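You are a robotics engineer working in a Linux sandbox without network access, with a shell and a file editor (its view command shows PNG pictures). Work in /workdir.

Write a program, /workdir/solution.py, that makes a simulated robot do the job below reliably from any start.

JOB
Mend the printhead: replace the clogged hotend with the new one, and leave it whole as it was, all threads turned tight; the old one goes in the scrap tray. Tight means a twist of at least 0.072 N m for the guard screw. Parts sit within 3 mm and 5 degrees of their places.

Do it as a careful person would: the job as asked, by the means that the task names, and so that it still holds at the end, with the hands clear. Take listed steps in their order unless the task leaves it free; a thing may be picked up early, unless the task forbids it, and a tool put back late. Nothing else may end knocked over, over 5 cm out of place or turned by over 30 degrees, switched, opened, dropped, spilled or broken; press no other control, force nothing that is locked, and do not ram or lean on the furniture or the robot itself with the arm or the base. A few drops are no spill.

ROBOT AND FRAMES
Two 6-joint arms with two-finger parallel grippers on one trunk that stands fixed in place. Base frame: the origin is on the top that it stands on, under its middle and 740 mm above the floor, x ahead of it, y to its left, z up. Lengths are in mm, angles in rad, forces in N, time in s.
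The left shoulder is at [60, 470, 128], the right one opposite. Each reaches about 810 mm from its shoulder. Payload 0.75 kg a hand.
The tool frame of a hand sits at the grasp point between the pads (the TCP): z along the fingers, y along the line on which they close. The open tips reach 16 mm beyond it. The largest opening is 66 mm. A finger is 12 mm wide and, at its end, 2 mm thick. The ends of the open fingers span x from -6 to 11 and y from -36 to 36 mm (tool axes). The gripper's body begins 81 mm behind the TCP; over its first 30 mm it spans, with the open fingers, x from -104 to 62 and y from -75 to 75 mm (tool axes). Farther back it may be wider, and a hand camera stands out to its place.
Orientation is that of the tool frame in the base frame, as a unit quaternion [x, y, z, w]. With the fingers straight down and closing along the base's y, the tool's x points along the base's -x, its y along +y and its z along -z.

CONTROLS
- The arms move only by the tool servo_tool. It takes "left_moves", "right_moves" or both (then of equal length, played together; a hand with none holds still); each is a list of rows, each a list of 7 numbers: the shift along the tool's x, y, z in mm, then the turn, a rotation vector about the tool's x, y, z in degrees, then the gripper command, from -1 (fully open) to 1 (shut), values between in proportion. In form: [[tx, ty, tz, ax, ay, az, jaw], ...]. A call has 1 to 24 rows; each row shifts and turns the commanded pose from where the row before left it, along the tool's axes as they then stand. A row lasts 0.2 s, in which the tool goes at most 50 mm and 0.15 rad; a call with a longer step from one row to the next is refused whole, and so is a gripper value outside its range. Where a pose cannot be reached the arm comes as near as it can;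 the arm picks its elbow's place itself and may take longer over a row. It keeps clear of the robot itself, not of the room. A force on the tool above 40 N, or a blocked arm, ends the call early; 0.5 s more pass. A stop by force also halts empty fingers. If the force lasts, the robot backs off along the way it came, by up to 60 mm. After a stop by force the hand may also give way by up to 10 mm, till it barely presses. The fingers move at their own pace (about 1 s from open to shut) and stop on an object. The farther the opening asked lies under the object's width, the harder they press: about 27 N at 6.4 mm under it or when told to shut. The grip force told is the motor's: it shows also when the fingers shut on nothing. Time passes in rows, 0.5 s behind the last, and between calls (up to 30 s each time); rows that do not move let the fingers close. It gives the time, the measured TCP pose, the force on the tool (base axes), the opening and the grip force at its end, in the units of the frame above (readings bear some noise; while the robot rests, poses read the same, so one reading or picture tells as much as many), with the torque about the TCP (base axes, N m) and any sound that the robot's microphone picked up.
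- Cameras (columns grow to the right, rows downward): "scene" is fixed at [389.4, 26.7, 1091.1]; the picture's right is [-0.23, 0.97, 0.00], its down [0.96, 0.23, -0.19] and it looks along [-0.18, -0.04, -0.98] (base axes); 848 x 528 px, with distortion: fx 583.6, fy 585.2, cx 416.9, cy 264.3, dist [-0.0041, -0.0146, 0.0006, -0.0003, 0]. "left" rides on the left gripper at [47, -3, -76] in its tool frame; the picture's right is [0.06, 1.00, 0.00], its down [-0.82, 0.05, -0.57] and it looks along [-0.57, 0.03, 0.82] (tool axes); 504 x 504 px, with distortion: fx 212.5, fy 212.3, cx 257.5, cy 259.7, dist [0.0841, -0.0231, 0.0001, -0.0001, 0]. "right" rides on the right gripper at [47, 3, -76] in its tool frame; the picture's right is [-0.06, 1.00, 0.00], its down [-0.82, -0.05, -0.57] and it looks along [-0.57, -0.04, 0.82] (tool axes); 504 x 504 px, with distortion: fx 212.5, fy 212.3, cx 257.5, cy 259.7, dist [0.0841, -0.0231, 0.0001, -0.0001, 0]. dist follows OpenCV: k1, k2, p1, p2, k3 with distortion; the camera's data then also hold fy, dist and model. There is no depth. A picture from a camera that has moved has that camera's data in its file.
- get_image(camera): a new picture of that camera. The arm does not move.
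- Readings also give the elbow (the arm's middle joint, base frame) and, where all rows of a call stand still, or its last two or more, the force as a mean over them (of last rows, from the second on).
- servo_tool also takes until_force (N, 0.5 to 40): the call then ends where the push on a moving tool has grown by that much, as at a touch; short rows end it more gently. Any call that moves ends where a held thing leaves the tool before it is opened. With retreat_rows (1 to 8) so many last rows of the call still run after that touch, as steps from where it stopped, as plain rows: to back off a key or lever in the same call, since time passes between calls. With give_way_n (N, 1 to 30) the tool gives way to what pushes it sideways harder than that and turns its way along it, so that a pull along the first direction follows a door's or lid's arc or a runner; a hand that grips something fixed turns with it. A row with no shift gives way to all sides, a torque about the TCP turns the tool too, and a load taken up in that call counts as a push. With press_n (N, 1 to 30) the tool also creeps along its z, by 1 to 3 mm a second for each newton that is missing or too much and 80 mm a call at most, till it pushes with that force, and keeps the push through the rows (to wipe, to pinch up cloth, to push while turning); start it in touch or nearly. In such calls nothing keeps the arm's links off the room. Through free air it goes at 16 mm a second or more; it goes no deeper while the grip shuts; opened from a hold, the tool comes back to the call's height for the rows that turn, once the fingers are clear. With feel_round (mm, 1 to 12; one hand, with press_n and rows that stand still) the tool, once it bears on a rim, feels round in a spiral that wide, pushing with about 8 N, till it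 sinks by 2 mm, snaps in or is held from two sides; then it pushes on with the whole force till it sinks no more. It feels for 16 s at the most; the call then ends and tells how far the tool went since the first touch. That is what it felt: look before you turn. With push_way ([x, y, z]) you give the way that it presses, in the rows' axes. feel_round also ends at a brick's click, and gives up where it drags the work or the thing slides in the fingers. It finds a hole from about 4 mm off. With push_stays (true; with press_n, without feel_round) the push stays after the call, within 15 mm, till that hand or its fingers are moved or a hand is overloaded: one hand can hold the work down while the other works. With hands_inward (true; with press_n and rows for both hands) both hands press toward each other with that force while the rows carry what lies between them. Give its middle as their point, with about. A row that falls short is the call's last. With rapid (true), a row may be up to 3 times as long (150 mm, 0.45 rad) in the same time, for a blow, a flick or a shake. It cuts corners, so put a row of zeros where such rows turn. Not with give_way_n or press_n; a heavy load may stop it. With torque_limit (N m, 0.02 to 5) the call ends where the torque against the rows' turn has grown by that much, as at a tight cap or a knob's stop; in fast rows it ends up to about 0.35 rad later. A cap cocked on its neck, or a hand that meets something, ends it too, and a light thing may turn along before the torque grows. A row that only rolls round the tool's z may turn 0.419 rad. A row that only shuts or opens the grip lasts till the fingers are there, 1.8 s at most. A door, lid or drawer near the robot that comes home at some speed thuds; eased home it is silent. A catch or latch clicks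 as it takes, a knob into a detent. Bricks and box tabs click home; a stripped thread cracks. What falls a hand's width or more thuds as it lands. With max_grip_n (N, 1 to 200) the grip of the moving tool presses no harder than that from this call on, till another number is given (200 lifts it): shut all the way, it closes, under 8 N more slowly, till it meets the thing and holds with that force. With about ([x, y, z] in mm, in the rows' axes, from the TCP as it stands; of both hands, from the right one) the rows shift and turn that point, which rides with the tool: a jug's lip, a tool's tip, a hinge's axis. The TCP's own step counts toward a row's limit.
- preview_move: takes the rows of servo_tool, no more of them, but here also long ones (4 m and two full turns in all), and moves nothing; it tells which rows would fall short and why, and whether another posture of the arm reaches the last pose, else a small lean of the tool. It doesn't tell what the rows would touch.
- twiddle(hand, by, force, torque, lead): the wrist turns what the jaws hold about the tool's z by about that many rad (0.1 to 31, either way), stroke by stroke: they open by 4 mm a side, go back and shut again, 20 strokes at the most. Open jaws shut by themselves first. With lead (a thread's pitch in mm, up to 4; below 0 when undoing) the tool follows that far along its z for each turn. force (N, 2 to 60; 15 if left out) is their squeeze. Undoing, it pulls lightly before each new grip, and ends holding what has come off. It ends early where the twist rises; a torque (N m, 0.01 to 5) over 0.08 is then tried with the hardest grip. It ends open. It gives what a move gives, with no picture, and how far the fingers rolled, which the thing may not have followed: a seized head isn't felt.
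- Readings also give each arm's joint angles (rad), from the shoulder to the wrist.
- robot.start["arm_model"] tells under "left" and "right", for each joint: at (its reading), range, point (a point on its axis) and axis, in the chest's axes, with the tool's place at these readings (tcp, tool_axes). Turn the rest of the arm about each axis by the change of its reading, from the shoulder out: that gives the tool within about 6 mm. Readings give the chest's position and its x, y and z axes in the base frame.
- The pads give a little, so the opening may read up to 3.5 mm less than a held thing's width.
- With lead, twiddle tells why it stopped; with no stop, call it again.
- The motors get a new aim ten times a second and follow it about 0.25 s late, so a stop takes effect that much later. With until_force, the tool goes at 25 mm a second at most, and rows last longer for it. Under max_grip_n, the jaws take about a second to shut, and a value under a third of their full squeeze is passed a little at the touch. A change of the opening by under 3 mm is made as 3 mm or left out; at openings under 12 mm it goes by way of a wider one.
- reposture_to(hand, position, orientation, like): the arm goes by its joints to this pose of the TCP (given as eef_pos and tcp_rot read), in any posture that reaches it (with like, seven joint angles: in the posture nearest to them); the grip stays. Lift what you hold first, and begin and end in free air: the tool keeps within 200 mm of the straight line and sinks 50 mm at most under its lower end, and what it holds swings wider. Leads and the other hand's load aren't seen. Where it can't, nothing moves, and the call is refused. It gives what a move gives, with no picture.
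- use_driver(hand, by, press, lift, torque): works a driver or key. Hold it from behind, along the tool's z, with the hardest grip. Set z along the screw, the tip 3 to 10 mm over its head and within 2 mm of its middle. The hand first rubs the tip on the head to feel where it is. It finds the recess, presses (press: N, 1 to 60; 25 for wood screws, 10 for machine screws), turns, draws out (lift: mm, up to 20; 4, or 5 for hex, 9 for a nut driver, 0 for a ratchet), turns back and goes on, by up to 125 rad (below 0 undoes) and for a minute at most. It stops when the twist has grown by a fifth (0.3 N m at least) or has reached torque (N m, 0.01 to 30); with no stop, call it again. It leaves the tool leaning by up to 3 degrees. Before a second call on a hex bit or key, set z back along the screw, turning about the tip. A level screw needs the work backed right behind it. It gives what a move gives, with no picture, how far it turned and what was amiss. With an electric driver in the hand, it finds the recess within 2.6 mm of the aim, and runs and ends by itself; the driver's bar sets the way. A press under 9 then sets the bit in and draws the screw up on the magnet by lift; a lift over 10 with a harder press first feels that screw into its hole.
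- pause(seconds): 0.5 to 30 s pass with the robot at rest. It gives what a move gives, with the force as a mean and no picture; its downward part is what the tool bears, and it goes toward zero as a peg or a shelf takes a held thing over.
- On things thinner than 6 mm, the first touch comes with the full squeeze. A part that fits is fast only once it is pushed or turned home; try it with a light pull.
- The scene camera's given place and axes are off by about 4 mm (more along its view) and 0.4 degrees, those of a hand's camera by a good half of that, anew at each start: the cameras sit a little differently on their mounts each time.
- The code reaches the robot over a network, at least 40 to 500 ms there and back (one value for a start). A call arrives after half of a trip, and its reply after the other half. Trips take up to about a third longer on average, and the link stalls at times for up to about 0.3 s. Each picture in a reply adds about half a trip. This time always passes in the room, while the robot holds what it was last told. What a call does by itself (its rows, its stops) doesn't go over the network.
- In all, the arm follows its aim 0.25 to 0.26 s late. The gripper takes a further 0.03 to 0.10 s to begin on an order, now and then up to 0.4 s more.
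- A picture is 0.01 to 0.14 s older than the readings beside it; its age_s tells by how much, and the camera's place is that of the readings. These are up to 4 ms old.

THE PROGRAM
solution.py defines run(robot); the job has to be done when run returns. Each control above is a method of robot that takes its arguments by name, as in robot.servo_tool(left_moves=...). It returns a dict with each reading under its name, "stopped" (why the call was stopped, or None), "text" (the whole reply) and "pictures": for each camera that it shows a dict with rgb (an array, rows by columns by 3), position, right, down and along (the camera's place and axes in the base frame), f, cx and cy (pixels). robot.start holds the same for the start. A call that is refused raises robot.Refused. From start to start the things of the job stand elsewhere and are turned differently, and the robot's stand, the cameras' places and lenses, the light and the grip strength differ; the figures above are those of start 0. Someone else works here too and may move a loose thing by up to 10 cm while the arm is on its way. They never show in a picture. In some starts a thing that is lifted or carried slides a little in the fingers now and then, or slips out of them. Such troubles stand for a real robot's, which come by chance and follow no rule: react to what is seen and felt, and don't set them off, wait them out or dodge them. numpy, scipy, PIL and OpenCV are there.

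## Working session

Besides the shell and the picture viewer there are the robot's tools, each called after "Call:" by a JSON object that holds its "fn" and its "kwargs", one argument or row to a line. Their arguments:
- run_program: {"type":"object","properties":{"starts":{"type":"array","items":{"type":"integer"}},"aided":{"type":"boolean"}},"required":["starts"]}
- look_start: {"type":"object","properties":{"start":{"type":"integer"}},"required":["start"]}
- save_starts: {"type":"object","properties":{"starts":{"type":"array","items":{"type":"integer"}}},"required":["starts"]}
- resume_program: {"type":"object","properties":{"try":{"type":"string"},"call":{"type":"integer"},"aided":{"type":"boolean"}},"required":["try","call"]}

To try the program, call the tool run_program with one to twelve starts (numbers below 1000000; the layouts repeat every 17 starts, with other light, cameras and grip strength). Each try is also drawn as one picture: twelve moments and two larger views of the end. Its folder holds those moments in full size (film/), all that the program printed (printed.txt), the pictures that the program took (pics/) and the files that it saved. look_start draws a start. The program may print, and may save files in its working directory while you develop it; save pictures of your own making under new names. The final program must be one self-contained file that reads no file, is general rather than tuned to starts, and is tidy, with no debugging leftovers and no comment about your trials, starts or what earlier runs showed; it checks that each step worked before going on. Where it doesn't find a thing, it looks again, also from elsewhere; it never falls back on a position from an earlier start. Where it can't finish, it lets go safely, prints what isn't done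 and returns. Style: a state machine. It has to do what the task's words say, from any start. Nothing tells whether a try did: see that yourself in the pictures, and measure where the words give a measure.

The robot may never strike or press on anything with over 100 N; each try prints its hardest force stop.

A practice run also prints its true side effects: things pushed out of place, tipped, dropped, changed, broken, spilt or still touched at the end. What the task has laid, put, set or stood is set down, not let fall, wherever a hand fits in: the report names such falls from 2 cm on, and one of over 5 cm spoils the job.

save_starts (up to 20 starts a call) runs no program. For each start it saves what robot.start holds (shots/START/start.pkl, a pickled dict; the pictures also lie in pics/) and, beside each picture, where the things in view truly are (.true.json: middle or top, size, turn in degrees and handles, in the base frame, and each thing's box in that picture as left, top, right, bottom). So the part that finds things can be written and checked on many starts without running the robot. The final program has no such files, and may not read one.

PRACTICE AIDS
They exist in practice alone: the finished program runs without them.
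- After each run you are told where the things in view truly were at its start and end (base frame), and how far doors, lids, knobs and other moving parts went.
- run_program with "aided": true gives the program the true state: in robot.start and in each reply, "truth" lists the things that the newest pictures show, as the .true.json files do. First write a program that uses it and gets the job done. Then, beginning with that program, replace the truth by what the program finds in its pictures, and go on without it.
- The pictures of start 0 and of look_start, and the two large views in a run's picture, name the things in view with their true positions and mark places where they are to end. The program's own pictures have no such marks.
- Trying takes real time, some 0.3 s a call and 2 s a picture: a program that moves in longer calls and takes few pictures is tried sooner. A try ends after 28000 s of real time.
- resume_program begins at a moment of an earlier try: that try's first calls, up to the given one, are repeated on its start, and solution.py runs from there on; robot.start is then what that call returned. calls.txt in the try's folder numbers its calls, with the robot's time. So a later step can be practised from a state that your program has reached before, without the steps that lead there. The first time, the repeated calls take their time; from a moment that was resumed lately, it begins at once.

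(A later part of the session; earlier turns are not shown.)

```bash
cd /workdir && cat src/00*.py src/10_geometry.py src/20_vision.py
```

```text
import itertools

import cv2
import numpy as np
from scipy.spatial.transform import Rotation

# --------------------------------------------------------------------------- geometry
# Poses are 4 x 4 matrices; lengths are in mm and angles in rad.

X, Y, Z = np.eye(3)
DEG = np.pi / 180


def pose(position=(0, 0, 0), turn=(0, 0, 0)):
    """A pose from a position and a rotation (a rotation vector or a matrix)."""
    out = np.eye(4)
    turn = np.asarray(turn, float)
    out[:3, :3] = turn if turn.ndim == 2 else cv2.Rodrigues(turn)[0]
    out[:3, 3] = position
    return out


def shift(x=0.0, y=0.0, z=0.0):
    return pose((x, y, z))


def spin(axis, angle):
    return pose(turn=np.asarray(axis, float) * angle)


def inverse(frame):
    return pose(-frame[:3, :3].T @ frame[:3, 3], frame[:3, :3].T)


def apply(frame, points):
    return np.asarray(points, float) @ frame[:3, :3].T + frame[:3, 3]


def turn_of(frame):
    return Rotation.from_matrix(frame[:3, :3]).as_rotvec()


def twist_of(frame):
    return np.r_[frame[:3, 3], turn_of(frame)]


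def from_twist(twist):
    return pose(twist[:3], twist[3:])


def yaw_of(frame):
    return np.arctan2(frame[1, 0], frame[0, 0])


def tilt_of(frame):
    return np.arccos(min(1.0, abs(frame[2, 2])))


def wrap(angle):
    return (angle + np.pi) % (2 * np.pi) - np.pi


def norm(vector):
    return float(np.linalg.norm(vector))


def unit(vectors):
    return vectors / (np.linalg.norm(vectors, axis=-1, keepdims=True) + 1e-12)


def flat(x, y, yaw=0.0, z=0.0):
    """The pose of a thing that stands level."""
    return pose((x, y, z), Z * yaw)


def downward(position, yaw):
    """A tool pose with the fingers straight down and the camera's side toward yaw."""
    return pose(position, Z * yaw) @ spin(X, np.pi)


def leaning(position, heading, tilt):
    """A tool pose whose fingers lean from straight down toward a heading, the camera below them."""
    return downward(position, heading + np.pi) @ spin(Y, -tilt)


def about(point, change):
    """A change of pose made about a point."""
    return shift(*point) @ change @ shift(*np.negative(point))


def level(frame, height):
    """The level pose that is nearest to frame."""
    return flat(frame[0, 3], frame[1, 3], yaw_of(frame), height)


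class Trouble(Exception):
    """A step did not work."""


# --------------------------------------------------------------------------- pictures and outlines
# A colour is a weighting of log(r, g, b) that is higher on a thing than around it, so that
# neither the light's strength nor its cast matters.

TEAL = (-1.0, 0.5, 0.5)
YELLOW = (0.7, 0.3, -1.0)
GREEN = (-0.6, 1.0, -0.4)
RED = (1.0, -0.7, -0.3)
BLUE = (-0.7, -0.3, 1.0)
ORANGE = (1.0, -0.4, -0.6)
PALE = (-0.7, 0.0, 1.0)
WHITE = (-0.2, 0.3, 0.9)
STEEL = (-0.7, -0.3, 1.0)
DARK = (-0.33, -0.33, -0.33)
BRIGHT = (0.33, 0.33, 0.33)
ANY = (0.0, 0.0, 0.0)


def sample(image, pixels):
    """The image's values at sub-pixel places."""
    shape = pixels.shape[:-1]
    grid = pixels.reshape(shape[0], -1, 2).astype(np.float32)
    values = cv2.remap(image, grid[..., 0], grid[..., 1], cv2.INTER_LINEAR, borderMode=cv2.BORDER_REPLICATE)
    return values.reshape(shape + image.shape[2:])


class Picture:
    """A picture with its lens, the camera's pose as best known, and the part that fingers hide."""

    def __init__(self, data):
        self.rgb = np.asarray(data["rgb"], np.float32)[..., :3]
        self.log = np.log(cv2.GaussianBlur(self.rgb, (0, 0), 0.8) + 8)
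        axes = np.column_stack([data["right"], data["down"], data["along"]])
        self.camera = pose(data["position"], Rotation.from_matrix(axes).as_matrix())
        self.focal = np.array([data["f"], data.get("fy", data["f"])], float)
        self.centre = np.array([data["cx"], data["cy"]], float)
        self.dist = np.array(data.get("dist", np.zeros(5)), float)
        self.clear = np.zeros(self.rgb.shape[:2], np.float32)
        self.clear[3:-3, 3:-3] = 1

    def project(self, points):
        """Pixels of points given in the camera's frame."""
        plane = points[..., :2] / np.maximum(points[..., 2:], 1e-3)
        x, y = plane[..., 0], plane[..., 1]
        r2 = np.minimum(x * x + y * y, 3.2)
        k1, k2, p1, p2, k3 = self.dist
        gain = 1 + r2 * (k1 + r2 * (k2 + r2 * k3))
        bent = [x * gain + 2 * p1 * x * y + p2 * (r2 + 2 * x * x), y * gain + p1 * (r2 + 2 * y * y) + 2 * p2 * x * y]
        return np.clip(np.stack(bent, -1) * self.focal + self.centre, -5000, 5000)

    def pixels(self, points):
        """Pixels of points given in the base frame."""
        return self.project(apply(inverse(self.camera), points))

    def rays(self, pixels):
        """Unit rays, in the base frame, through pixels."""
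        lens = np.array([[self.focal[0], 0, self.centre[0]], [0, self.focal[1], self.centre[1]], [0, 0, 1]])
        plane = cv2.undistortPoints(np.asarray(pixels, float).reshape(-1, 1, 2), lens, self.dist).reshape(-1, 2)
        return unit(np.c_[plane, np.ones(len(plane))]) @ self.camera[:3, :3].T

    def on_level(self, pixels, height):
        """Where the rays through pixels meet a level plane."""
        rays = self.rays(pixels)
        return self.camera[:3, 3] + rays * ((height - self.camera[2, 3]) / np.minimum(rays[:, 2:], -0.02))

    def shows(self, points):
        """Which points of the base frame lie in the picture, clear of the fingers."""
        return sample(self.clear, self.pixels(points)) > 0.99


def grid(*axes):
    return np.stack(np.meshgrid(*axes, indexing="ij"), -1).reshape(-1, len(axes))


def rectangle(x0, x1, y0, y1, step=5.0, margin=3.0):
    """Points round a rectangle, with their outward directions."""
    xs = np.linspace(x0 + margin, x1 - margin, max(2, int((x1 - x0 - 2 * margin) / step) + 1))
    ys = np.linspace(y0 + margin, y1 - margin, max(2, int((y1 - y0 - 2 * margin) / step) + 1))
    return np.array([(x1, y, 1, 0) for y in ys] + [(x0, y, -1, 0) for y in ys]
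                    + [(x, y1, 0, 1) for x in xs] + [(x, y0, 0, -1) for x in xs], float)


def circle(x, y, radius, count=12):
    angles = (np.arange(count) + 0.5) * 2 * np.pi / count
    out = np.c_[np.cos(angles), np.sin(angles)]
    return np.c_[out * radius + (x, y), out]


def hole(ring):
    return ring * (1, 1, -1, -1)


def edges(points, outward, along, colour):
    """Rows of edge samples: point, direction off the thing, direction along the edge, colour."""
    return np.hstack([np.broadcast_to(part, np.shape(points)) for part in (points, outward, along, colour)])


def outline(ring, low, high, eye, colour):
    """The outline of an upright prism as seen from eye; a foot or top given as None is left out."""
    facing = ((eye[:2] - ring[:, :2]) * ring[:, 2:]).sum(1) > 0
    height = np.where(facing, np.nan if low is None else low, np.nan if high is None else high)
    ring, height = ring[~np.isnan(height)], height[~np.isnan(height)]
    outward = np.c_[ring[:, 2:], np.zeros(len(ring))]
    return edges(np.c_[ring[:, :2], height], outward, np.cross(outward, Z), colour)


def silhouette(box, radius, eye, colour, step=4.0):
    """The outline, as seen from eye, of a box (x0, x1, y0, y1, z0, z1) whose edges are rounded."""
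    core = np.reshape(box, (3, 2)) + (radius, -radius)
    rows = [np.zeros((0, 12))]
    for run, first, second in ((0, 1, 2), (1, 2, 0), (2, 0, 1)):
        low, high = core[run]
        count = int((high - low) / step)
        for a, b in ((0, 0), (0, 1), (1, 0), (1, 1)):
            out_a, out_b = np.eye(3)[first] * (2 * a - 1), np.eye(3)[second] * (2 * b - 1)
            points = np.zeros((count, 3))
            points[:, run] = low + (np.arange(count) + 0.5) * (high - low) / max(count, 1)
            points[:, first], points[:, second] = core[first, a], core[second, b]
            normal = unit(np.cross(np.eye(3)[run], points - eye))
            normal *= np.where(normal @ (out_a + out_b) < 0, -1, 1)[:, None]
            on_rim = (normal @ out_a > -0.03) & (normal @ out_b > -0.03)
            rows.append(edges(points + radius * normal, normal, np.eye(3)[run], colour)[on_rim])
    return np.vstack(rows)


def cylinder(start, end, radius, eye, colour, step=3.0):
    """The two long sides of a rod's outline, as seen from eye."""
    way = np.subtract(end, start)
    points = np.linspace(start, end, max(2, int(norm(way) / step) + 1))
    side = unit(np.cross(way, points - eye))
    return np.vstack([edges(points + sign * radius * side, sign * side, unit(way), colour) for sign in (1, -1)])


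class Shape:
    """A thing's look and bulk.

    edges(eye) gives its edge samples and boxes (x0, x1, y0, y1, z0, z1) its bulk. A search starts where
    its mark, a point, has the tint, and goes in steps of grain.
    """

    def __init__(self, edges_from, boxes=(), mark=(0, 0, 0), tint=BRIGHT, grain=4.0):
        self.edges = edges_from
        self.boxes = np.array(boxes, float).reshape(-1, 3, 2)
        self.mark, self.tint, self.grain = np.array(mark, float), tint, grain
        self.points = np.vstack([np.zeros((0, 3))] + [grid(*(np.linspace(a, b, int((b - a) / 19) + 2) for a, b in box))
                                                      for box in self.boxes])

    def hides(self, points, eye):
        if not len(self.boxes):
            return np.zeros(len(points), bool)
        way = unit(eye - points)
        way[np.abs(way) < 1e-6] = 1e-6
        cuts = (self.boxes[:, None] - points[None, :, :, None]) / way[None, :, :, None]
        enter, leave = cuts.min(3).max(2), cuts.max(3).min(2)
        return ((enter < leave) & (leave > 5.5) & (enter < np.linalg.norm(eye - points, axis=1))).any(0)

    def own_edges(self, eye):
        rows = np.vstack([np.zeros((0, 12))] + self.edges(eye))
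        return rows[~self.hides(rows[:, :3], eye)]

    def distance(self, points):
        """How far points lie from the bulk; below 0 inside it."""
        beyond = np.maximum(self.boxes[:, None, :, 0] - points, points - self.boxes[:, None, :, 1])
        return (np.linalg.norm(np.maximum(beyond, 0), axis=2) + np.minimum(beyond.max(2), 0)).min(0)


def visible_edges(picture, placed, blockers=()):
    """For (shape, pose in the camera's frame) pairs: the edge samples of each that the picture can show."""
    everything = [*placed, *blockers]
    eyes = [inverse(frame)[:3, 3] for _, frame in everything]
    found = []
    for index, (shape, frame) in enumerate(placed):
        rows = shape.own_edges(eyes[index])
        if len(rows):
            points = apply(frame, rows[:, :3])
            shown = (sample(picture.clear, picture.project(points)) > 0.99) & (points[:, 2] > 10)
            for other, (other_shape, other_frame) in enumerate(everything):
                if other != index:
                    shown &= ~other_shape.hides(apply(inverse(other_frame), points), eyes[other])
            rows = rows[shown]
        found.append(rows)
    return found


def find_steps(picture, frame, rows, reach):
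    """Looks across each edge sample for its step of colour: gives places, normals and the steps' heights."""
    spot = picture.project(apply(frame, rows[:, :3]))
    along = unit(picture.project(apply(frame, rows[:, :3] + 0.1 * rows[:, 6:9])) - spot)
    outward = picture.project(apply(frame, rows[:, :3] + 0.1 * rows[:, 3:6])) - spot
    normal = along[:, ::-1] * (-1, 1)
    normal *= np.where((normal * outward).sum(1, keepdims=True) < 0, -1, 1)
    offsets = np.arange(-reach - 2, reach + 2.01, 0.5)
    across = spot[:, None] + normal[:, None] * offsets[:, None]
    profile = sum(sample(picture.rgb, across + along[:, None] * k) for k in (-1, 0, 1)) / 3
    change = np.log((profile[:, 1:-7] + 8) / (profile[:, 7:-1] + 8))
    steps = np.where(rows[:, 9:].any(1, keepdims=True), (change * rows[:, None, 9:]).sum(2), np.abs(change).mean(2))
    every = np.arange(len(rows))
    best = (np.minimum(steps, 0.35) + 0.2 * steps - 0.06 * (offsets[4:-4] / reach) ** 2).argmax(1)
    height = steps[every, best]
    best += 4
    blend = (profile * unit(profile[every, best - 3] - profile[every, best + 3])[:, None]).sum(2)
    slope = blend[:, :-2] - blend[:, 2:]
    near = np.clip(best[:, None] - 1 + np.arange(-2, 3), 1, slope.shape[1] - 2)
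    peak = near[every, slope[every[:, None], near].argmax(1)]
    before, at, after = (slope[every, peak + k] for k in (-1, 0, 1))
    offset = offsets[peak + 1] + 0.5 * np.clip(0.5 * (before - after) / np.minimum(before - 2 * at + after, -1e-3), -1, 1)
    return spot + normal * offset[:, None], normal, height


class Fit:
    """Fits the unknowns of a scene to a picture's edges.

    scene(x) lists (shape, pose in the camera's frame); x is expected within sigma of zero.
    Afterwards shown and hits count, for each shape, the edge samples that are in view and that match;
    firm counts the faint ones among these for less.
    """

    def __init__(self, picture, scene, sigma, reaches=(5, 3, 2, 1.5), start=None, blockers=()):
        self.sigma, self.blockers = np.asarray(sigma, float), blockers
        self.x = np.zeros(len(sigma)) if start is None else np.array(start, float)
        for reach in reaches:
            self.refine(picture, scene, reach)
        self.share = self.hits / np.maximum(self.shown, 1)
        self.spread = np.sqrt(np.diag(self.covariance))

    def refine(self, picture, scene, reach):
        placed = scene(self.x)
        groups = visible_edges(picture, placed, self.blockers)
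        self.shown = np.array([len(rows) for rows in groups])
        self.hits = self.firm = np.zeros(len(groups))
        self.covariance = np.diag(self.sigma ** 2)
        matches, heights = [], []
        for index, rows in enumerate(groups):
            if len(rows):
                spot, normal, height = find_steps(picture, placed[index][1], rows, reach)
                found = height > 0.12
                if found.any():
                    matches.append((index, rows[found, :3], spot[found], normal[found]))
                    heights.append(height[found])
        if not matches:
            return

        def misses(x):
            frames = scene(x)
            return np.concatenate([((picture.project(apply(frames[index][1], points)) - spot) * normal).sum(1)
                                   for index, points, spot, normal in matches])

        miss = misses(self.x)
        nudges = np.diag(self.sigma * 1e-3)
        slopes = np.column_stack([misses(self.x + nudge) - miss for nudge in nudges]) * 1e3
        change, left = np.zeros(len(self.x)), miss
        for scale in np.geomspace(reach, max(0.35, reach / 6), 8):
            weight = 1 / (1 + (left / scale) ** 2) ** 2 / 0.6 ** 2
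            information = slopes.T @ (slopes * weight[:, None]) + np.eye(len(self.x))
            change = -np.linalg.solve(information, slopes.T @ (weight * miss) + self.x / self.sigma)
            left = miss + slopes @ change
        self.x = self.x + change * self.sigma
        self.covariance = np.linalg.inv(information) * np.outer(self.sigma, self.sigma)
        owner = np.concatenate([np.full(len(points), index) for index, points, _, _ in matches])
        close = np.abs(left) < 0.8
        self.hits = np.bincount(owner[close], minlength=len(groups))
        self.firm = np.bincount(owner[close], np.minimum(np.concatenate(heights)[close] / 0.45, 1), len(groups))


def contrast(picture, shape, frames, width):
    """How well the shape's colours stand out at each of some like poses (given in the camera's frame)."""
    frames = np.asarray(frames)
    rows = shape.own_edges(inverse(frames[0])[:3, 3])
    rows = rows[::1 + len(rows) // 120]
    turns, places = frames[:, :3, :3].transpose(0, 2, 1), frames[:, None, :3, 3]
    inner = picture.project((rows[:, :3] - width * rows[:, 3:6]) @ turns + places)
    outer = picture.project((rows[:, :3] + width * rows[:, 3:6]) @ turns + places)
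    step = ((sample(picture.log, inner) - sample(picture.log, outer)) * rows[:, 9:]).sum(2)
    return (np.clip(step, -0.15, 0.4) * sample(picture.clear, inner) * sample(picture.clear, outer)).mean(1)


def scatter(picture, shape, frame_at, width):
    """Of the poses frame_at(x), x being six unknowns of about 1, the one where the shape stands out best."""
    dice, best = np.random.default_rng(0), np.zeros(6)
    for spread in (1.3, 0.5, 0.17):
        tries = best + spread * np.vstack([np.zeros(6), dice.normal(size=(1200, 6))])
        scores = contrast(picture, shape, [frame_at(x) for x in tries], np.clip(width * spread, 1.3, 1.3 * shape.grain))
        best = tries[(scores - 0.0015 * (tries ** 2).sum(1)).argmax()]
    return best


def search(picture, shape, height=0.0, middle=(150, 0), span=(400, 480)):
    """Looks for a thing that stands level within span of middle. Gives (how sure, pose) pairs, the surest first."""
    xs, ys = (np.arange(-half, half, shape.grain) + at for at, half in zip(middle, span))
    cells = grid(xs, ys, [shape.mark[2] + height]).reshape(len(xs), len(ys), 3)
    to_camera = inverse(picture.camera)
    pixels = picture.pixels(cells)
    shown = (sample(picture.clear, pixels) > 0.99) & (apply(to_camera, cells)[..., 2] > 30)
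    if not shown.any():
        return []
    tint = sample(picture.log, pixels) @ shape.tint
    tint = np.where(shown, tint - np.median(tint[shown]), 0)
    marked = cv2.dilate(np.uint8(tint > min(0.45 * tint.max(), 0.5)), np.ones((3, 3), np.uint8))
    count, patches = cv2.connectedComponents(marked)
    radius = np.abs(shape.boxes[:, :2] - shape.mark[:2, None]).max()
    guesses = []
    for patch in np.argsort(-np.bincount(patches.ravel(), np.maximum(tint, 0).ravel() ** 2)[1:])[:14] + 1:
        places = cells[patches == patch] * (1, 1, 0)
        places = places[np.argsort(-tint[patches == patch])[:700]]
        width = max(0.8 * shape.grain, 1.5 * norm(places.mean(0) - picture.camera[:3, 3]) / picture.focal[0])
        for yaw in np.linspace(0, 2 * np.pi, 4 * int(1.2 * radius / shape.grain + 1), endpoint=False):
            frames = np.tile(flat(0, 0, yaw, height) @ shift(*-shape.mark[:2]), (len(places), 1, 1))
            frames[:, :3, 3] += places
            scores = contrast(picture, shape, to_camera @ frames, width)
            guesses.append((scores.max(), frames[scores.argmax()]))
    found = []
    for _, frame in sorted(guesses, key=lambda guess: -guess[0])[:8]:
        def at(x):
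            return frame @ shift(*shape.mark) @ from_twist(x) @ shift(*-shape.mark)

        reach = max(3.0, 1.3 * shape.grain * picture.focal[0] / norm(frame[:3, 3] - picture.camera[:3, 3]))
        fit = Fit(picture, lambda x: [(shape, to_camera @ at(x))], [shape.grain, shape.grain, 1.5, 0.02, 0.02, shape.grain / radius],
                  np.geomspace(reach, 1.5, 4))
        whole = len(shape.own_edges(apply(inverse(frame), picture.camera[:3, 3])))
        found.append((fit.firm[0] / max(fit.shown[0], 0.6 * whole, 1), at(fit.x)))
    return sorted(found, key=lambda pair: -pair[0])cat: 'src/00*.py': No such file or directory
```

```bash
cd /workdir && cat src/30_shapes.py src/40_arm.py
```

```text
# --------------------------------------------------------------------------- what the things look like
# The printhead's frame lies on the table under the carriage's middle, x from the nozzle to the motor.
# Each part is described where it sits in that frame.

POST_X, POST_Y = -7.0, 30.0
HEAD_TOP, THREAD = 61.0, 4.0
TIP = 16.0


def nest_edges(eye):
    return [outline(rectangle(-71.5, 71.5, -47.5, 47.5, 6), 5.7, 12.5, eye, TEAL),
            outline(hole(rectangle(-67.2, 67.2, -43, 43, 8)), None, 12.5, eye, TEAL),
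            outline(rectangle(-80, 80, -65.9, 65.9, 10), 0, 3.7, eye, PALE)]


def carriage_edges(eye):
    rows = [outline(circle(41.1, 0, 7.85, 16), 40.9, 40.9, eye, DARK),
            outline(rectangle(-9.8, -3.9, -12.1, 12.1, 2.5, 1.5), 10.8, None, eye, ORANGE)]
    for side in (1, -1):
        rows += [outline(circle(POST_X, side * 29.9, 2.33, 10), 53.5, 53.5, eye, DARK),
                 cylinder((POST_X, side * 29.9, 15), (POST_X, side * 29.9, 29), 7.05, eye, BRIGHT),
                 outline(rectangle(-9.8, -3.9, *sorted((side * 6.8, side * 12.1)), 1.5, 1.2), None, 27.3, eye, ORANGE)]
    return rows


def post_holes(top, eye, colour):
    return [outline(hole(circle(POST_X, side * POST_Y, 4.25)), None, top, eye, colour) for side in (1, -1)]


def guard_edges(eye):
    return [outline(rectangle(-52, 0, -38, 38, 3.5, 7), 54.3, 57, eye, YELLOW),
            outline(hole(circle(-29, 0, 17.8, 24)), 54.3, 57, eye, YELLOW)]


def duct_edges(eye):
    ring = rectangle(-52.1, 0.1, -38.1, 38.1, 3.5, 6.5)
    beside_rim = (ring[:, 2] < 0) & (np.abs(ring[:, 1]) < 24)
    return [outline(ring[~beside_rim], 39.4, 43.5, eye, GREEN)] + post_holes(43.5, eye, GREEN)


def fan_edges(eye):
    return [outline(circle(-29, 0, 6.87, 16), 52.5, 52.5, eye, BRIGHT)]


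def clamp_edges(eye):
    return [outline(rectangle(-14.1, 0.1, -37.7, 37.7, 2.5, 4), 31.3, 39.5, eye, RED)] + post_holes(39.5, eye, RED)


def hotend_shape(block_colour, fin_colour):
    def hotend_edges(eye):
        return [silhouette((-58, -45, -10.25, 10.25, 12, 34), 2.6, eye, block_colour, 1.7),
                cylinder((-39, 0, 23), (-18, 0, 23), 10, eye, fin_colour),
                cylinder((-11, 0, 23), (-2, 0, 23), 6.5, eye, fin_colour)]

    boxes = [(-57, -46, -9, 9, 13, 33), (-42, -15, -8, 8, 13, 34), (-15, 0, -5, 5, 17, 30), (-65, -58, -4, 4, 19, 27)]
    return Shape(hotend_edges, boxes, (-51.5, 0, 28), block_colour, 3.0)


def screw_edges(eye):
    return [outline(circle(0, 0, 4.5, 20), HEAD_TOP - 3.7, HEAD_TOP - 0.4, eye, STEEL)]


def driver_edges(eye):
    """The electric driver: its frame lies at the bit's tip, z up its axis, x along its way bar."""
    rows = [silhouette((-21, 21, -21, 21, 110, 220), 5.5, eye, GREEN),
            cylinder((0, 0, 10), (0, 0, 76), 3, eye, ANY), cylinder((0, 0, 93), (0, 0, 96), 14, eye, DARK, 1.5)]
    if abs(eye[1]) > 45:
        pad = rectangle(-13, 13, 124.3, 189.6, 4)
        outward = np.c_[pad[:, 2], np.zeros(len(pad)), pad[:, 3]]
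        points = np.c_[pad[:, 0], np.full(len(pad), np.sign(eye[1]) * 21.4), pad[:, 1]]
        rows.append(edges(points, outward, np.cross(outward, Y), (0.3, -1.0, 0.2)))
    return rows


def bar_shape(red_side, red_out):
    """The driver's way bar, with its red end toward the given side of x. With that end out, it drives screws in."""
    def bar_edges(eye):
        ends = ((red_side, 30 if red_out else 20, RED), (-red_side, 20 if red_out else 30, GREEN))
        return [silhouette((*sorted((side * 12, side * length)), -5, 5, 98, 106), 0.5, eye, colour, 1.5) for side, length, colour in ends]

    return Shape(bar_edges, [(-14, 14, -12, 12, 90, 111)], (0, 0, 102))


def block_edges(eye):
    """The tool block: its frame lies under the electric driver's hole, y toward the hand screwdriver."""
    ring = rectangle(-35, 35, -52.5, 137.5, 8)
    return [cylinder((0, 83.5, 128), (0, 83.5, 184), 15, eye, YELLOW, 4),
            outline(ring, 70, 70, eye, (0.8, 0.8, 0.4)), outline(ring, 0, None, eye, DARK),
            outline(circle(0, 0, 5.1, 14), 70, 70, eye, DARK)]


def tray_edges(eye):
    return [outline(rectangle(-64, 64, -54, 54, 6), 0, 26, eye, RED)]


def leaflet_edges(eye):
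    """The leaflet: its frame lies at the middle of its page's foot, x toward its back."""
    ring = rectangle(0, 297, -210, 210, 12)
    page = np.array([(0.451, 0, 0.892), Y])
    return [edges(ring[:, :2] @ page, ring[:, 2:] @ page, ring[:, :1:-1] @ page, WHITE)]


NEST = Shape(nest_edges, [(-79, 79, -65, 65, 0, 3), (-66, 66, -42, 42, 0, 10)])
CARRIAGE = Shape(carriage_edges, [(19, 64, -22, 22, 12, 41), (1, 20, -19, 19, 12, 33), (32, 50, -28, -21, 12, 36),
                                  (-13, -1, 24, 36, 12, 32), (-13, -1, -36, -24, 12, 32),
                                  (-11, -3, 26, 34, 32, 53), (-11, -3, -34, -26, 32, 53)])
GUARD = Shape(guard_edges, [(-52, 0, -38, 38, 54, 57)], (-26, 0, 57), YELLOW)
DUCT = Shape(duct_edges, [(-52, 0, -38, 38, 40, 43.5), (-50, -17, -21, 21, 10, 40)], (-26, 0, 44), GREEN)
FAN = Shape(fan_edges, [(-49, -9, -20, 20, 44, 53)], (-29, 0, 53))
CLAMP = Shape(clamp_edges, [(-14, 0, -37, 37, 32, 39.5)], (-7, 0, 40), RED, 3.0)
NEW_HOTEND = hotend_shape(BLUE, PALE)
OLD_HOTEND = hotend_shape(DARK, DARK)
SCREW = Shape(screw_edges, [(-3, 3, -3, 3, 58, HEAD_TOP)], (0, 0, HEAD_TOP), STEEL)
PRINTHEAD = Shape(lambda eye: nest_edges(eye) + guard_edges(eye),
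                  [(-52, 0, -38, 38, 54, 57), (-52, 0, -36, 36, 32, 44), (-64, 64, -22, 22, 10, 41), (-79, 79, -65, 65, 0, 3)],
                  GUARD.mark, YELLOW, 6.0)
DRIVER = Shape(driver_edges, [(-19, 19, -19, 19, 111, 219), (-10, 10, -10, 10, 82, 110), (-2, 2, -2, 2, 0, 82)],
               (0, 0, 165), GREEN, 6.0)
BLOCK = Shape(block_edges, [(-34, 34, -52, 137, 0, 69), (-11, 11, 72, 95, 70, 196)], (0, 83.5, 155), YELLOW, 6.0)
MAST = Shape(lambda eye: [], [(-42, 42, -42, 42, 0, 95)] + [(-0.29 * z - 22, -0.29 * z + 22, -19, 19, z + 70, z + 115)
                                                            for z in range(20, 600, 45)])
TRAY = Shape(tray_edges, [(-65, 65, -55, 55, 0, 4), (-64, -61, -54, 54, 0, 25), (61, 64, -54, 54, 0, 25),
                          (-64, 64, -54, -51, 0, 25), (-64, 64, 51, 54, 0, 25)], (0, 0, 10), RED, 8.0)
LEAFLET = Shape(leaflet_edges, [(0.505 * z + 8, 193 - 0.2 * z, -209, 209, 0, z + 14) for z in np.linspace(0, 250, 11)],
                (67, 0, 132), WHITE, 16.0)


def finger_lines(opening):
    """For each finger, in the tool's frame: the corners of its outline as the hand's camera sees it."""
    corners = np.array([(13.67, 13.45, -10), (8.87, 0.69, TIP), (8.87, 0, TIP), (-1.25, -0.05, TIP), (-10.58, 2.52, -10)])
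    return [(corners + (0, opening / 2, 0)) * (1, side, 1) for side in (1, -1)]


def finger_shape(opening):
    rows = []
    for corners, side in zip(finger_lines(opening), (1, -1)):
        for first, outward, shares in ((0, X, np.linspace(0, 0.9, 14)), (2, -Y * side, np.linspace(0.2, 0.8, 8)),
                                       (3, -Y * side, np.linspace(0.1, 1.3, 14))):
            way = corners[first + 1] - corners[first]
            rows.append(edges(corners[first] + shares[:, None] * way, outward, unit(way), DARK))
    return Shape(lambda eye: rows)


def blank_fingers(picture, mount, opening):
    """Marks what the fingers and the gripper hide in a hand camera's picture."""
    hidden = np.zeros(picture.clear.shape, np.uint8)
    for corners, side in zip(finger_lines(opening), (1, -1)):
        back, far = corners[1] + 2.6 * (corners[0] - corners[1]), corners[3] + 3 * (corners[4] - corners[3])
        knuckle = np.array([(29, opening / 2 + 4, -45), (29, 95, -45), (-25, 95, -62), (-25, opening / 2 + 4, -62)])
        for polygon in ([back, corners[1], corners[3], far, far + (0, side * 90, 0)], knuckle * (1, side, 1)):
            dense = np.vstack([np.linspace(a, b, 12) for a, b in zip(polygon, np.roll(polygon, -1, 0))])
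            cv2.fillPoly(hidden, [np.round(picture.project(apply(inverse(mount), dense))).astype(np.int32)], 1)
    hidden[int(0.93 * len(hidden)):] = 1
    picture.clear[cv2.dilate(hidden, np.ones((7, 7), np.uint8)) > 0] = 0


# --------------------------------------------------------------------------- the arms

UPPER_ARM, ELBOW_OFFSET, FOREARM, HAND = np.hypot(60, 300), np.arctan2(60, 300), 300.0, 199.8
FULL_OPENING = 66.0
HAND_BALLS = [(0, 0, -96, 35), (45, 0, -90, 28), (-45, 0, -100, 28), (-76, 0, -108, 30), (0, 0, -135, 38), (0, 0, -170, 35)]
JOINT_PLAY = np.array([0.004, 0.0105, 0.008, 0.003, 0.0025, 0.006])
JOINT_STIFFNESS = np.array([240.0, 240.0, 240.0, 75.0, 75.0, 15.0]) * 1000


def jaw_for(opening):
    return float(np.clip(1 - 2 * opening / FULL_OPENING, -1, 1))


def path_between(start, end, step, turn_step=0.11):
    """Evenly spaced poses along the straight way from start to end, end included."""
    turn = turn_of(inverse(start) @ end)
    count = int(max(1, np.ceil(norm(end[:3, 3] - start[:3, 3]) / step), np.ceil(norm(turn) / turn_step)))
    return [pose(start[:3, 3] + (end[:3, 3] - start[:3, 3]) * share, (start @ pose(turn=turn * share))[:3, :3])
            for share in np.arange(1, count + 1) / count]


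class Arm:
    """One arm: its kinematics, what its readings are off by, and moves to true poses."""

    def __init__(self, robot, side):
        self.robot, self.side = robot, side
        model = robot.start["arm_model"][side]
        self.shoulder = np.array(model["point"][1]) + robot.start["chest position"]
        self.sense = np.sign(model["axis"][0][2])
        self.limits = np.delete(model["range"], 2, 0)
        self.note(robot.start)
        self.command = self.read.copy()
        self.jaw = jaw_for(self.opening)
        self.mount = inverse(self.read) @ Picture(robot.start["pictures"][side]).camera
        self.errors = np.zeros(12)
        self.stand_doubt = np.array([4, 4, 2, 0.003, 0.003, 0.003])
        self.sightings = []
        self.slack = np.zeros(6)
        self.slack_pose = self.read
        self.lag = np.c_[np.zeros(6), JOINT_PLAY]
        self.lag_doubt = np.tile(np.diag([0.004, 0.002]) ** 2, (6, 1, 1))

    # ---- kinematics

    def links(self, q):
        """The elbow's and the wrist's place and the tool's pose at joint angles q."""
        base = spin(Z, self.sense * q[0])[:3, :3]
        elbow = self.shoulder + base @ [np.sin(q[1] + ELBOW_OFFSET), 0, np.cos(q[1] + ELBOW_OFFSET)] * UPPER_ARM
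        forearm = base @ spin(Y, q[1] + q[2])[:3, :3]
        wrist = elbow + forearm[:, 2] * FOREARM
        turn = forearm @ (spin(Z, self.sense * q[3]) @ spin(Y, q[4]) @ spin(Z, self.sense * q[5]))[:3, :3]
        return elbow, wrist, pose(wrist + turn[:, 2] * HAND, turn)

    def forward(self, q):
        return self.links(q)[2]

    def slopes(self, q, point=(0, 0, 0)):
        """How a point of the tool moves with each joint."""
        return np.column_stack([apply(self.forward(q + nudge) - self.forward(q), point) for nudge in np.eye(6) * 1e-4]) * 1e4

    def joints(self, tool):
        """Joint angles for a tool pose, elbow up; stretched out toward it if it is too far."""
        wrist = tool[:3, 3] - tool[:3, 2] * HAND - self.shoulder
        heading = np.arctan2(wrist[1], wrist[0])
        bend = np.arccos(np.clip((wrist @ wrist - UPPER_ARM ** 2 - FOREARM ** 2) / (2 * UPPER_ARM * FOREARM), -1, 1))
        lean = np.arctan2(norm(wrist[:2]), wrist[2]) - np.arctan2(FOREARM * np.sin(bend), UPPER_ARM + FOREARM * np.cos(bend))
        rest = (spin(Z, heading) @ spin(Y, lean + bend))[:3, :3].T @ tool[:3, :3]
        return np.array([self.sense * heading, lean - ELBOW_OFFSET, bend + ELBOW_OFFSET,
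                         self.sense * np.arctan2(rest[1, 2], rest[0, 2]), np.arccos(np.clip(rest[2, 2], -1, 1)),
                         self.sense * np.arctan2(rest[2, 1], -rest[2, 0])])

    def heading(self, point):
        return np.arctan2(point[1] - self.shoulder[1], point[0] - self.shoulder[0])

    def reaches(self, tool):
        """Whether the arm gets to a true pose with room to spare in all joints, and without a straight wrist."""
        q = self.joints(tool)
        read = q - self.errors[:6]
        return bool((read > self.limits[:, 0] + 0.04).all() and (read < self.limits[:, 1] - 0.04).all()
                    and q[2] > ELBOW_OFFSET + 0.42 and q[4] > 0.25 and abs(q[3]) < 1.7)

    def balls(self, q, opening=None):
        """The fingers (ten balls), the hand and the forearm at joint angles q, as rows of x, y, z and radius."""
        half = (self.opening if opening is None else opening) / 2
        pairs = np.array([(2.5, half + 2, 10, 6), (2, half + 6, -8, 12), (0, half + 12, -35, 17), (0, half + 14, -62, 22),
                          (0, 50, -96, 28)])
        hand = np.vstack([pairs, pairs * (1, -1, 1, 1), HAND_BALLS])
        elbow, wrist, tool = self.links(q)
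        return np.vstack([np.c_[apply(tool, hand[:, :3]), hand[:, 3]], np.c_[np.linspace(wrist, elbow, 7), np.full(7, 36)]])

    def trunk_balls(self, q):
        """The arm's foot and its upper arm, likewise."""
        foot = np.c_[self.shoulder - [(0, 0, 75)], [72]]
        return np.vstack([foot, np.c_[np.linspace(self.shoulder, self.links(q)[0], 7), np.full(7, 36)]])

    # ---- from readings to true poses and back

    def note(self, reply):
        self.reply = reply
        self.read = pose(reply[self.side + "_eef_pos"], Rotation.from_quat(reply[self.side + "_tcp_rot"]).as_matrix())
        self.opening = reply[self.side + "_opening"]
        self.heard = reply.get("heard") or ""
        self.force = np.array(reply.get(self.side + "_mean force", reply[self.side + "_contact_force"]))

    def modelled(self, read, errors):
        return from_twist(errors[6:]) @ self.forward(self.joints(read) + errors[:6])

    def true(self, read=None):
        """The true pose at a reading: joint and base errors, and near the last sighting what these left over."""
        read = self.read if read is None else read
        apart = twist_of(inverse(self.slack_pose) @ read)
        nearness = np.exp(-(norm(apart[:3]) / 120) ** 2 - (norm(apart[3:]) / 0.8) ** 2)
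        return self.modelled(read, self.errors) @ from_twist(self.slack * nearness)

    @property
    def pose(self):
        return self.true()

    def reading_for(self, target):
        read = target
        for _ in range(5):
            read = read @ inverse(self.true(read)) @ target
        return read

    def sighted(self, tool, covariance):
        """Takes in that the tool was seen to be truly at this pose."""
        whiten = np.linalg.inv(np.linalg.cholesky(covariance + np.diag([0.6] * 3 + [0.003] * 3) ** 2))
        others = [s for s in self.sightings if norm(twist_of(inverse(s[0]) @ self.read) * (1, 1, 1, 100, 100, 100)) > 20]
        self.sightings = others[-24:] + [(self.read, tool, whiten)]
        sigma = np.r_[0.008, 0.012, 0.015, 0.05, 0.05, 0.05, self.stand_doubt]

        def misses(errors):
            return np.concatenate([w @ twist_of(inverse(self.modelled(r, errors)) @ t) for r, t, w in self.sightings]
                                  + [errors / sigma])

        for _ in range(2 if len(self.sightings) < 3 else 1):
            miss = misses(self.errors)
            slopes = np.column_stack([misses(self.errors + nudge) - miss for nudge in np.diag(sigma * 1e-3)]) * 1e3
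            self.errors = self.errors - np.linalg.lstsq(slopes, miss, rcond=None)[0] * sigma
        self.slack = twist_of(inverse(self.modelled(self.read, self.errors)) @ tool)
        self.slack_pose = self.read

    def anchor(self):
        """Moves the frame of the sightings onto the arm's own stand, and gives that change."""
        change = inverse(level(from_twist(self.errors[6:]), 0))
        self.sightings = [(read, change @ tool, whiten) for read, tool, whiten in self.sightings]
        self.errors[6:] = twist_of(change @ from_twist(self.errors[6:]))
        return change

    # ---- the hand's camera

    def picture(self, blank=True):
        picture = Picture(self.robot.get_image(camera=self.side)["pictures"][self.side])
        picture.camera = self.true() @ self.mount
        if blank:
            blank_fingers(picture, self.mount, self.opening)
        return picture

    def facing(self, point, turn, tilt, distance, aside=14):
        """The pose from which the camera sees a point aside of the fingers' way. The angles are in degrees."""
        tool = leaning((0, 0, 0), self.heading(point) + turn * DEG, tilt * DEG)
        return shift(*(point - apply(tool, self.mount[:3, 3] + distance * spin(Y, -aside * DEG)[:3, 2]))) @ tool

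    def calibrate_camera(self):
        """Finds where the camera truly sits on the hand from the outline of the fingers."""
        picture, fingers, given = self.picture(blank=False), finger_shape(self.opening), self.mount

        def mount(x):
            return shift(*x[:3]) @ given @ pose(turn=x[3:])

        steps = np.arange(-8, 8.1, 1)
        places = grid(steps, steps, steps)
        scores = contrast(picture, fingers, [inverse(given) @ shift(*-place) for place in places], 0.9)
        fit = Fit(picture, lambda x: [(fingers, inverse(mount(x)))], [3, 3, 3, 0.003, 0.003, 0.003], (3, 2, 1.5),
                  np.r_[places[scores.argmax()], 0, 0, 0])
        if fit.share[0] > 0.8:
            self.mount = mount(fit.x)
        return fit.share[0] > 0.8

    # ---- moving
    # A joint trails its command by a sag and, with the way that it last turned, by its play: both are learnt.

    def send(self, commands, opening=None, **options):
        """Plays commanded poses, a row each or more where they lie far apart. Tells whether all rows ran."""
        if opening is not None:
            self.jaw = jaw_for(opening)
        commands = [part for start, end in zip([self.command] + commands, commands) for part in path_between(start, end, 48, 0.14)]
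        for first in range(0, len(commands), 24):
            rows = []
            for command in commands[first:first + 24]:
                step = twist_of(inverse(self.command) @ command)
                rows.append([*map(float, step[:3]), *map(float, step[3:] / DEG), self.jaw])
                self.command = command
            self.note(self.robot.servo_tool(**{self.side + "_moves": rows}, **options))
            if self.reply["stopped"]:
                self.command = self.read.copy()
                self.lag_doubt[:, 0, 0] += 0.004 ** 2
                return False
        return True

    def aim(self, q, way, force=(0, 0, 0)):
        """The command that brings the joints to q, turning the given ways, and pushes with a force there."""
        return self.forward(q + self.lag[:, 0] + way * self.lag[:, 1] + self.slopes(q).T @ force / JOINT_STIFFNESS)

    def follow(self, path, opening=None, touch=False, **options):
        """Leads the joints through a list of angles. With touch, things may be in the way, and nothing is learnt."""
        start = at = self.joints(self.read)
        way, commands = np.zeros(6), []
        for q in path:
            turning = np.abs(q - at) > 0.0012
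            way, at = np.where(turning, np.sign(q - at), way), np.where(turning, q, at)
            commands.append(self.aim(at, way))
        ran = self.send(commands, opening, **options)
        if ran and not touch:
            self.learn_lag(way * (np.abs(self.joints(self.read) - start) > 0.002))
        return ran

    def move(self, target, step=25.0, **options):
        """Goes straight to a true pose, by so many mm a row."""
        return self.follow([self.joints(tool) for tool in path_between(self.read, self.reading_for(target), step)], **options)

    def learn_lag(self, way):
        gap = wrap(self.joints(self.command) - self.joints(self.read))
        for joint, (lag, doubt) in enumerate(zip(self.lag, self.lag_doubt)):
            shares = np.array([1, way[joint]])
            miss = gap[joint] - lag @ shares
            if not way[joint]:
                miss = np.sign(miss) * max(0, abs(miss) - lag[1] - 0.002)
            if miss:
                doubt += np.diag([0.0006 ** 2 + (abs(miss) > 0.006) * miss ** 2, 0.0002 ** 2])
                gain = doubt @ shares / (shares @ doubt @ shares + 0.0016 ** 2)
                lag += gain * miss
                doubt -= np.outer(gain, shares @ doubt)
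        self.lag[:, 1] = np.clip(self.lag[:, 1], 0.5 * JOINT_PLAY, 1.8 * JOINT_PLAY)

    def settle(self, target, within=0.4, tries=10, weights=(1, 1, 0.6), point=(0, 0, 0)):
        """Creeps through the joints' friction till a point of the tool is where a true pose has it. Gives what is left."""
        wanted = self.reading_for(target)
        goal, urge = self.joints(wanted), np.zeros(6)
        for attempt in range(tries + 1):
            now = self.joints(self.read)
            miss = norm((apply(wanted, point) - apply(self.read, point)) * weights)
            wrist_off = np.abs(goal - now)[3:] > 0.009
            if (miss < within and not wrist_off.any()) or attempt == tries:
                return miss
            aim = np.r_[now[:3], np.where(wrist_off, goal[3:], now[3:])]
            slopes = self.slopes(aim, point)[:, :3]
            aim[:3] += np.linalg.solve(slopes, apply(wanted, point) - apply(self.forward(aim), point))
            way = np.sign(aim - now) * (np.abs(aim - now) > np.r_[0.6 * within / np.linalg.norm(slopes, axis=0), 0, 0, 0] + 1e-6)
            urge = np.where(urge * way > 0, urge, 0)
            self.send([self.aim(aim + urge, way)])
            moved = (self.joints(self.read) - now) * way
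            urge = np.where(moved < 0.3 * np.abs(aim - now), urge + way * 0.0012, 0)
            self.learn_lag(way * (moved > 0.0025))

    def press(self, forces):
        """Pushes straight down with one force after the other, and keeps the hand upright and over its place."""
        home = self.read.copy()
        lead = wrap(self.joints(self.command) - self.joints(home))
        give = self.slopes(self.joints(home)).T @ -Z / JOINT_STIFFNESS
        for force in forces:
            goal = self.joints(shift(0, 0, self.read[2, 3] - home[2, 3]) @ home)
            lead += 0.7 * (goal - self.joints(self.read))
            if not self.send([self.forward(goal + lead + give * force)]):
                raise Trouble("the push was stopped: " + self.reply["stopped"])
            yield force

    def ease(self):
        """Takes the push out of the command, so that the hand stays where it is when it lets go."""
        self.send([self.aim(self.joints(self.read), np.zeros(6))])

    def grip(self, opening, **options):
        self.send([self.command] * 2, opening, **options)
        return self.opening
```

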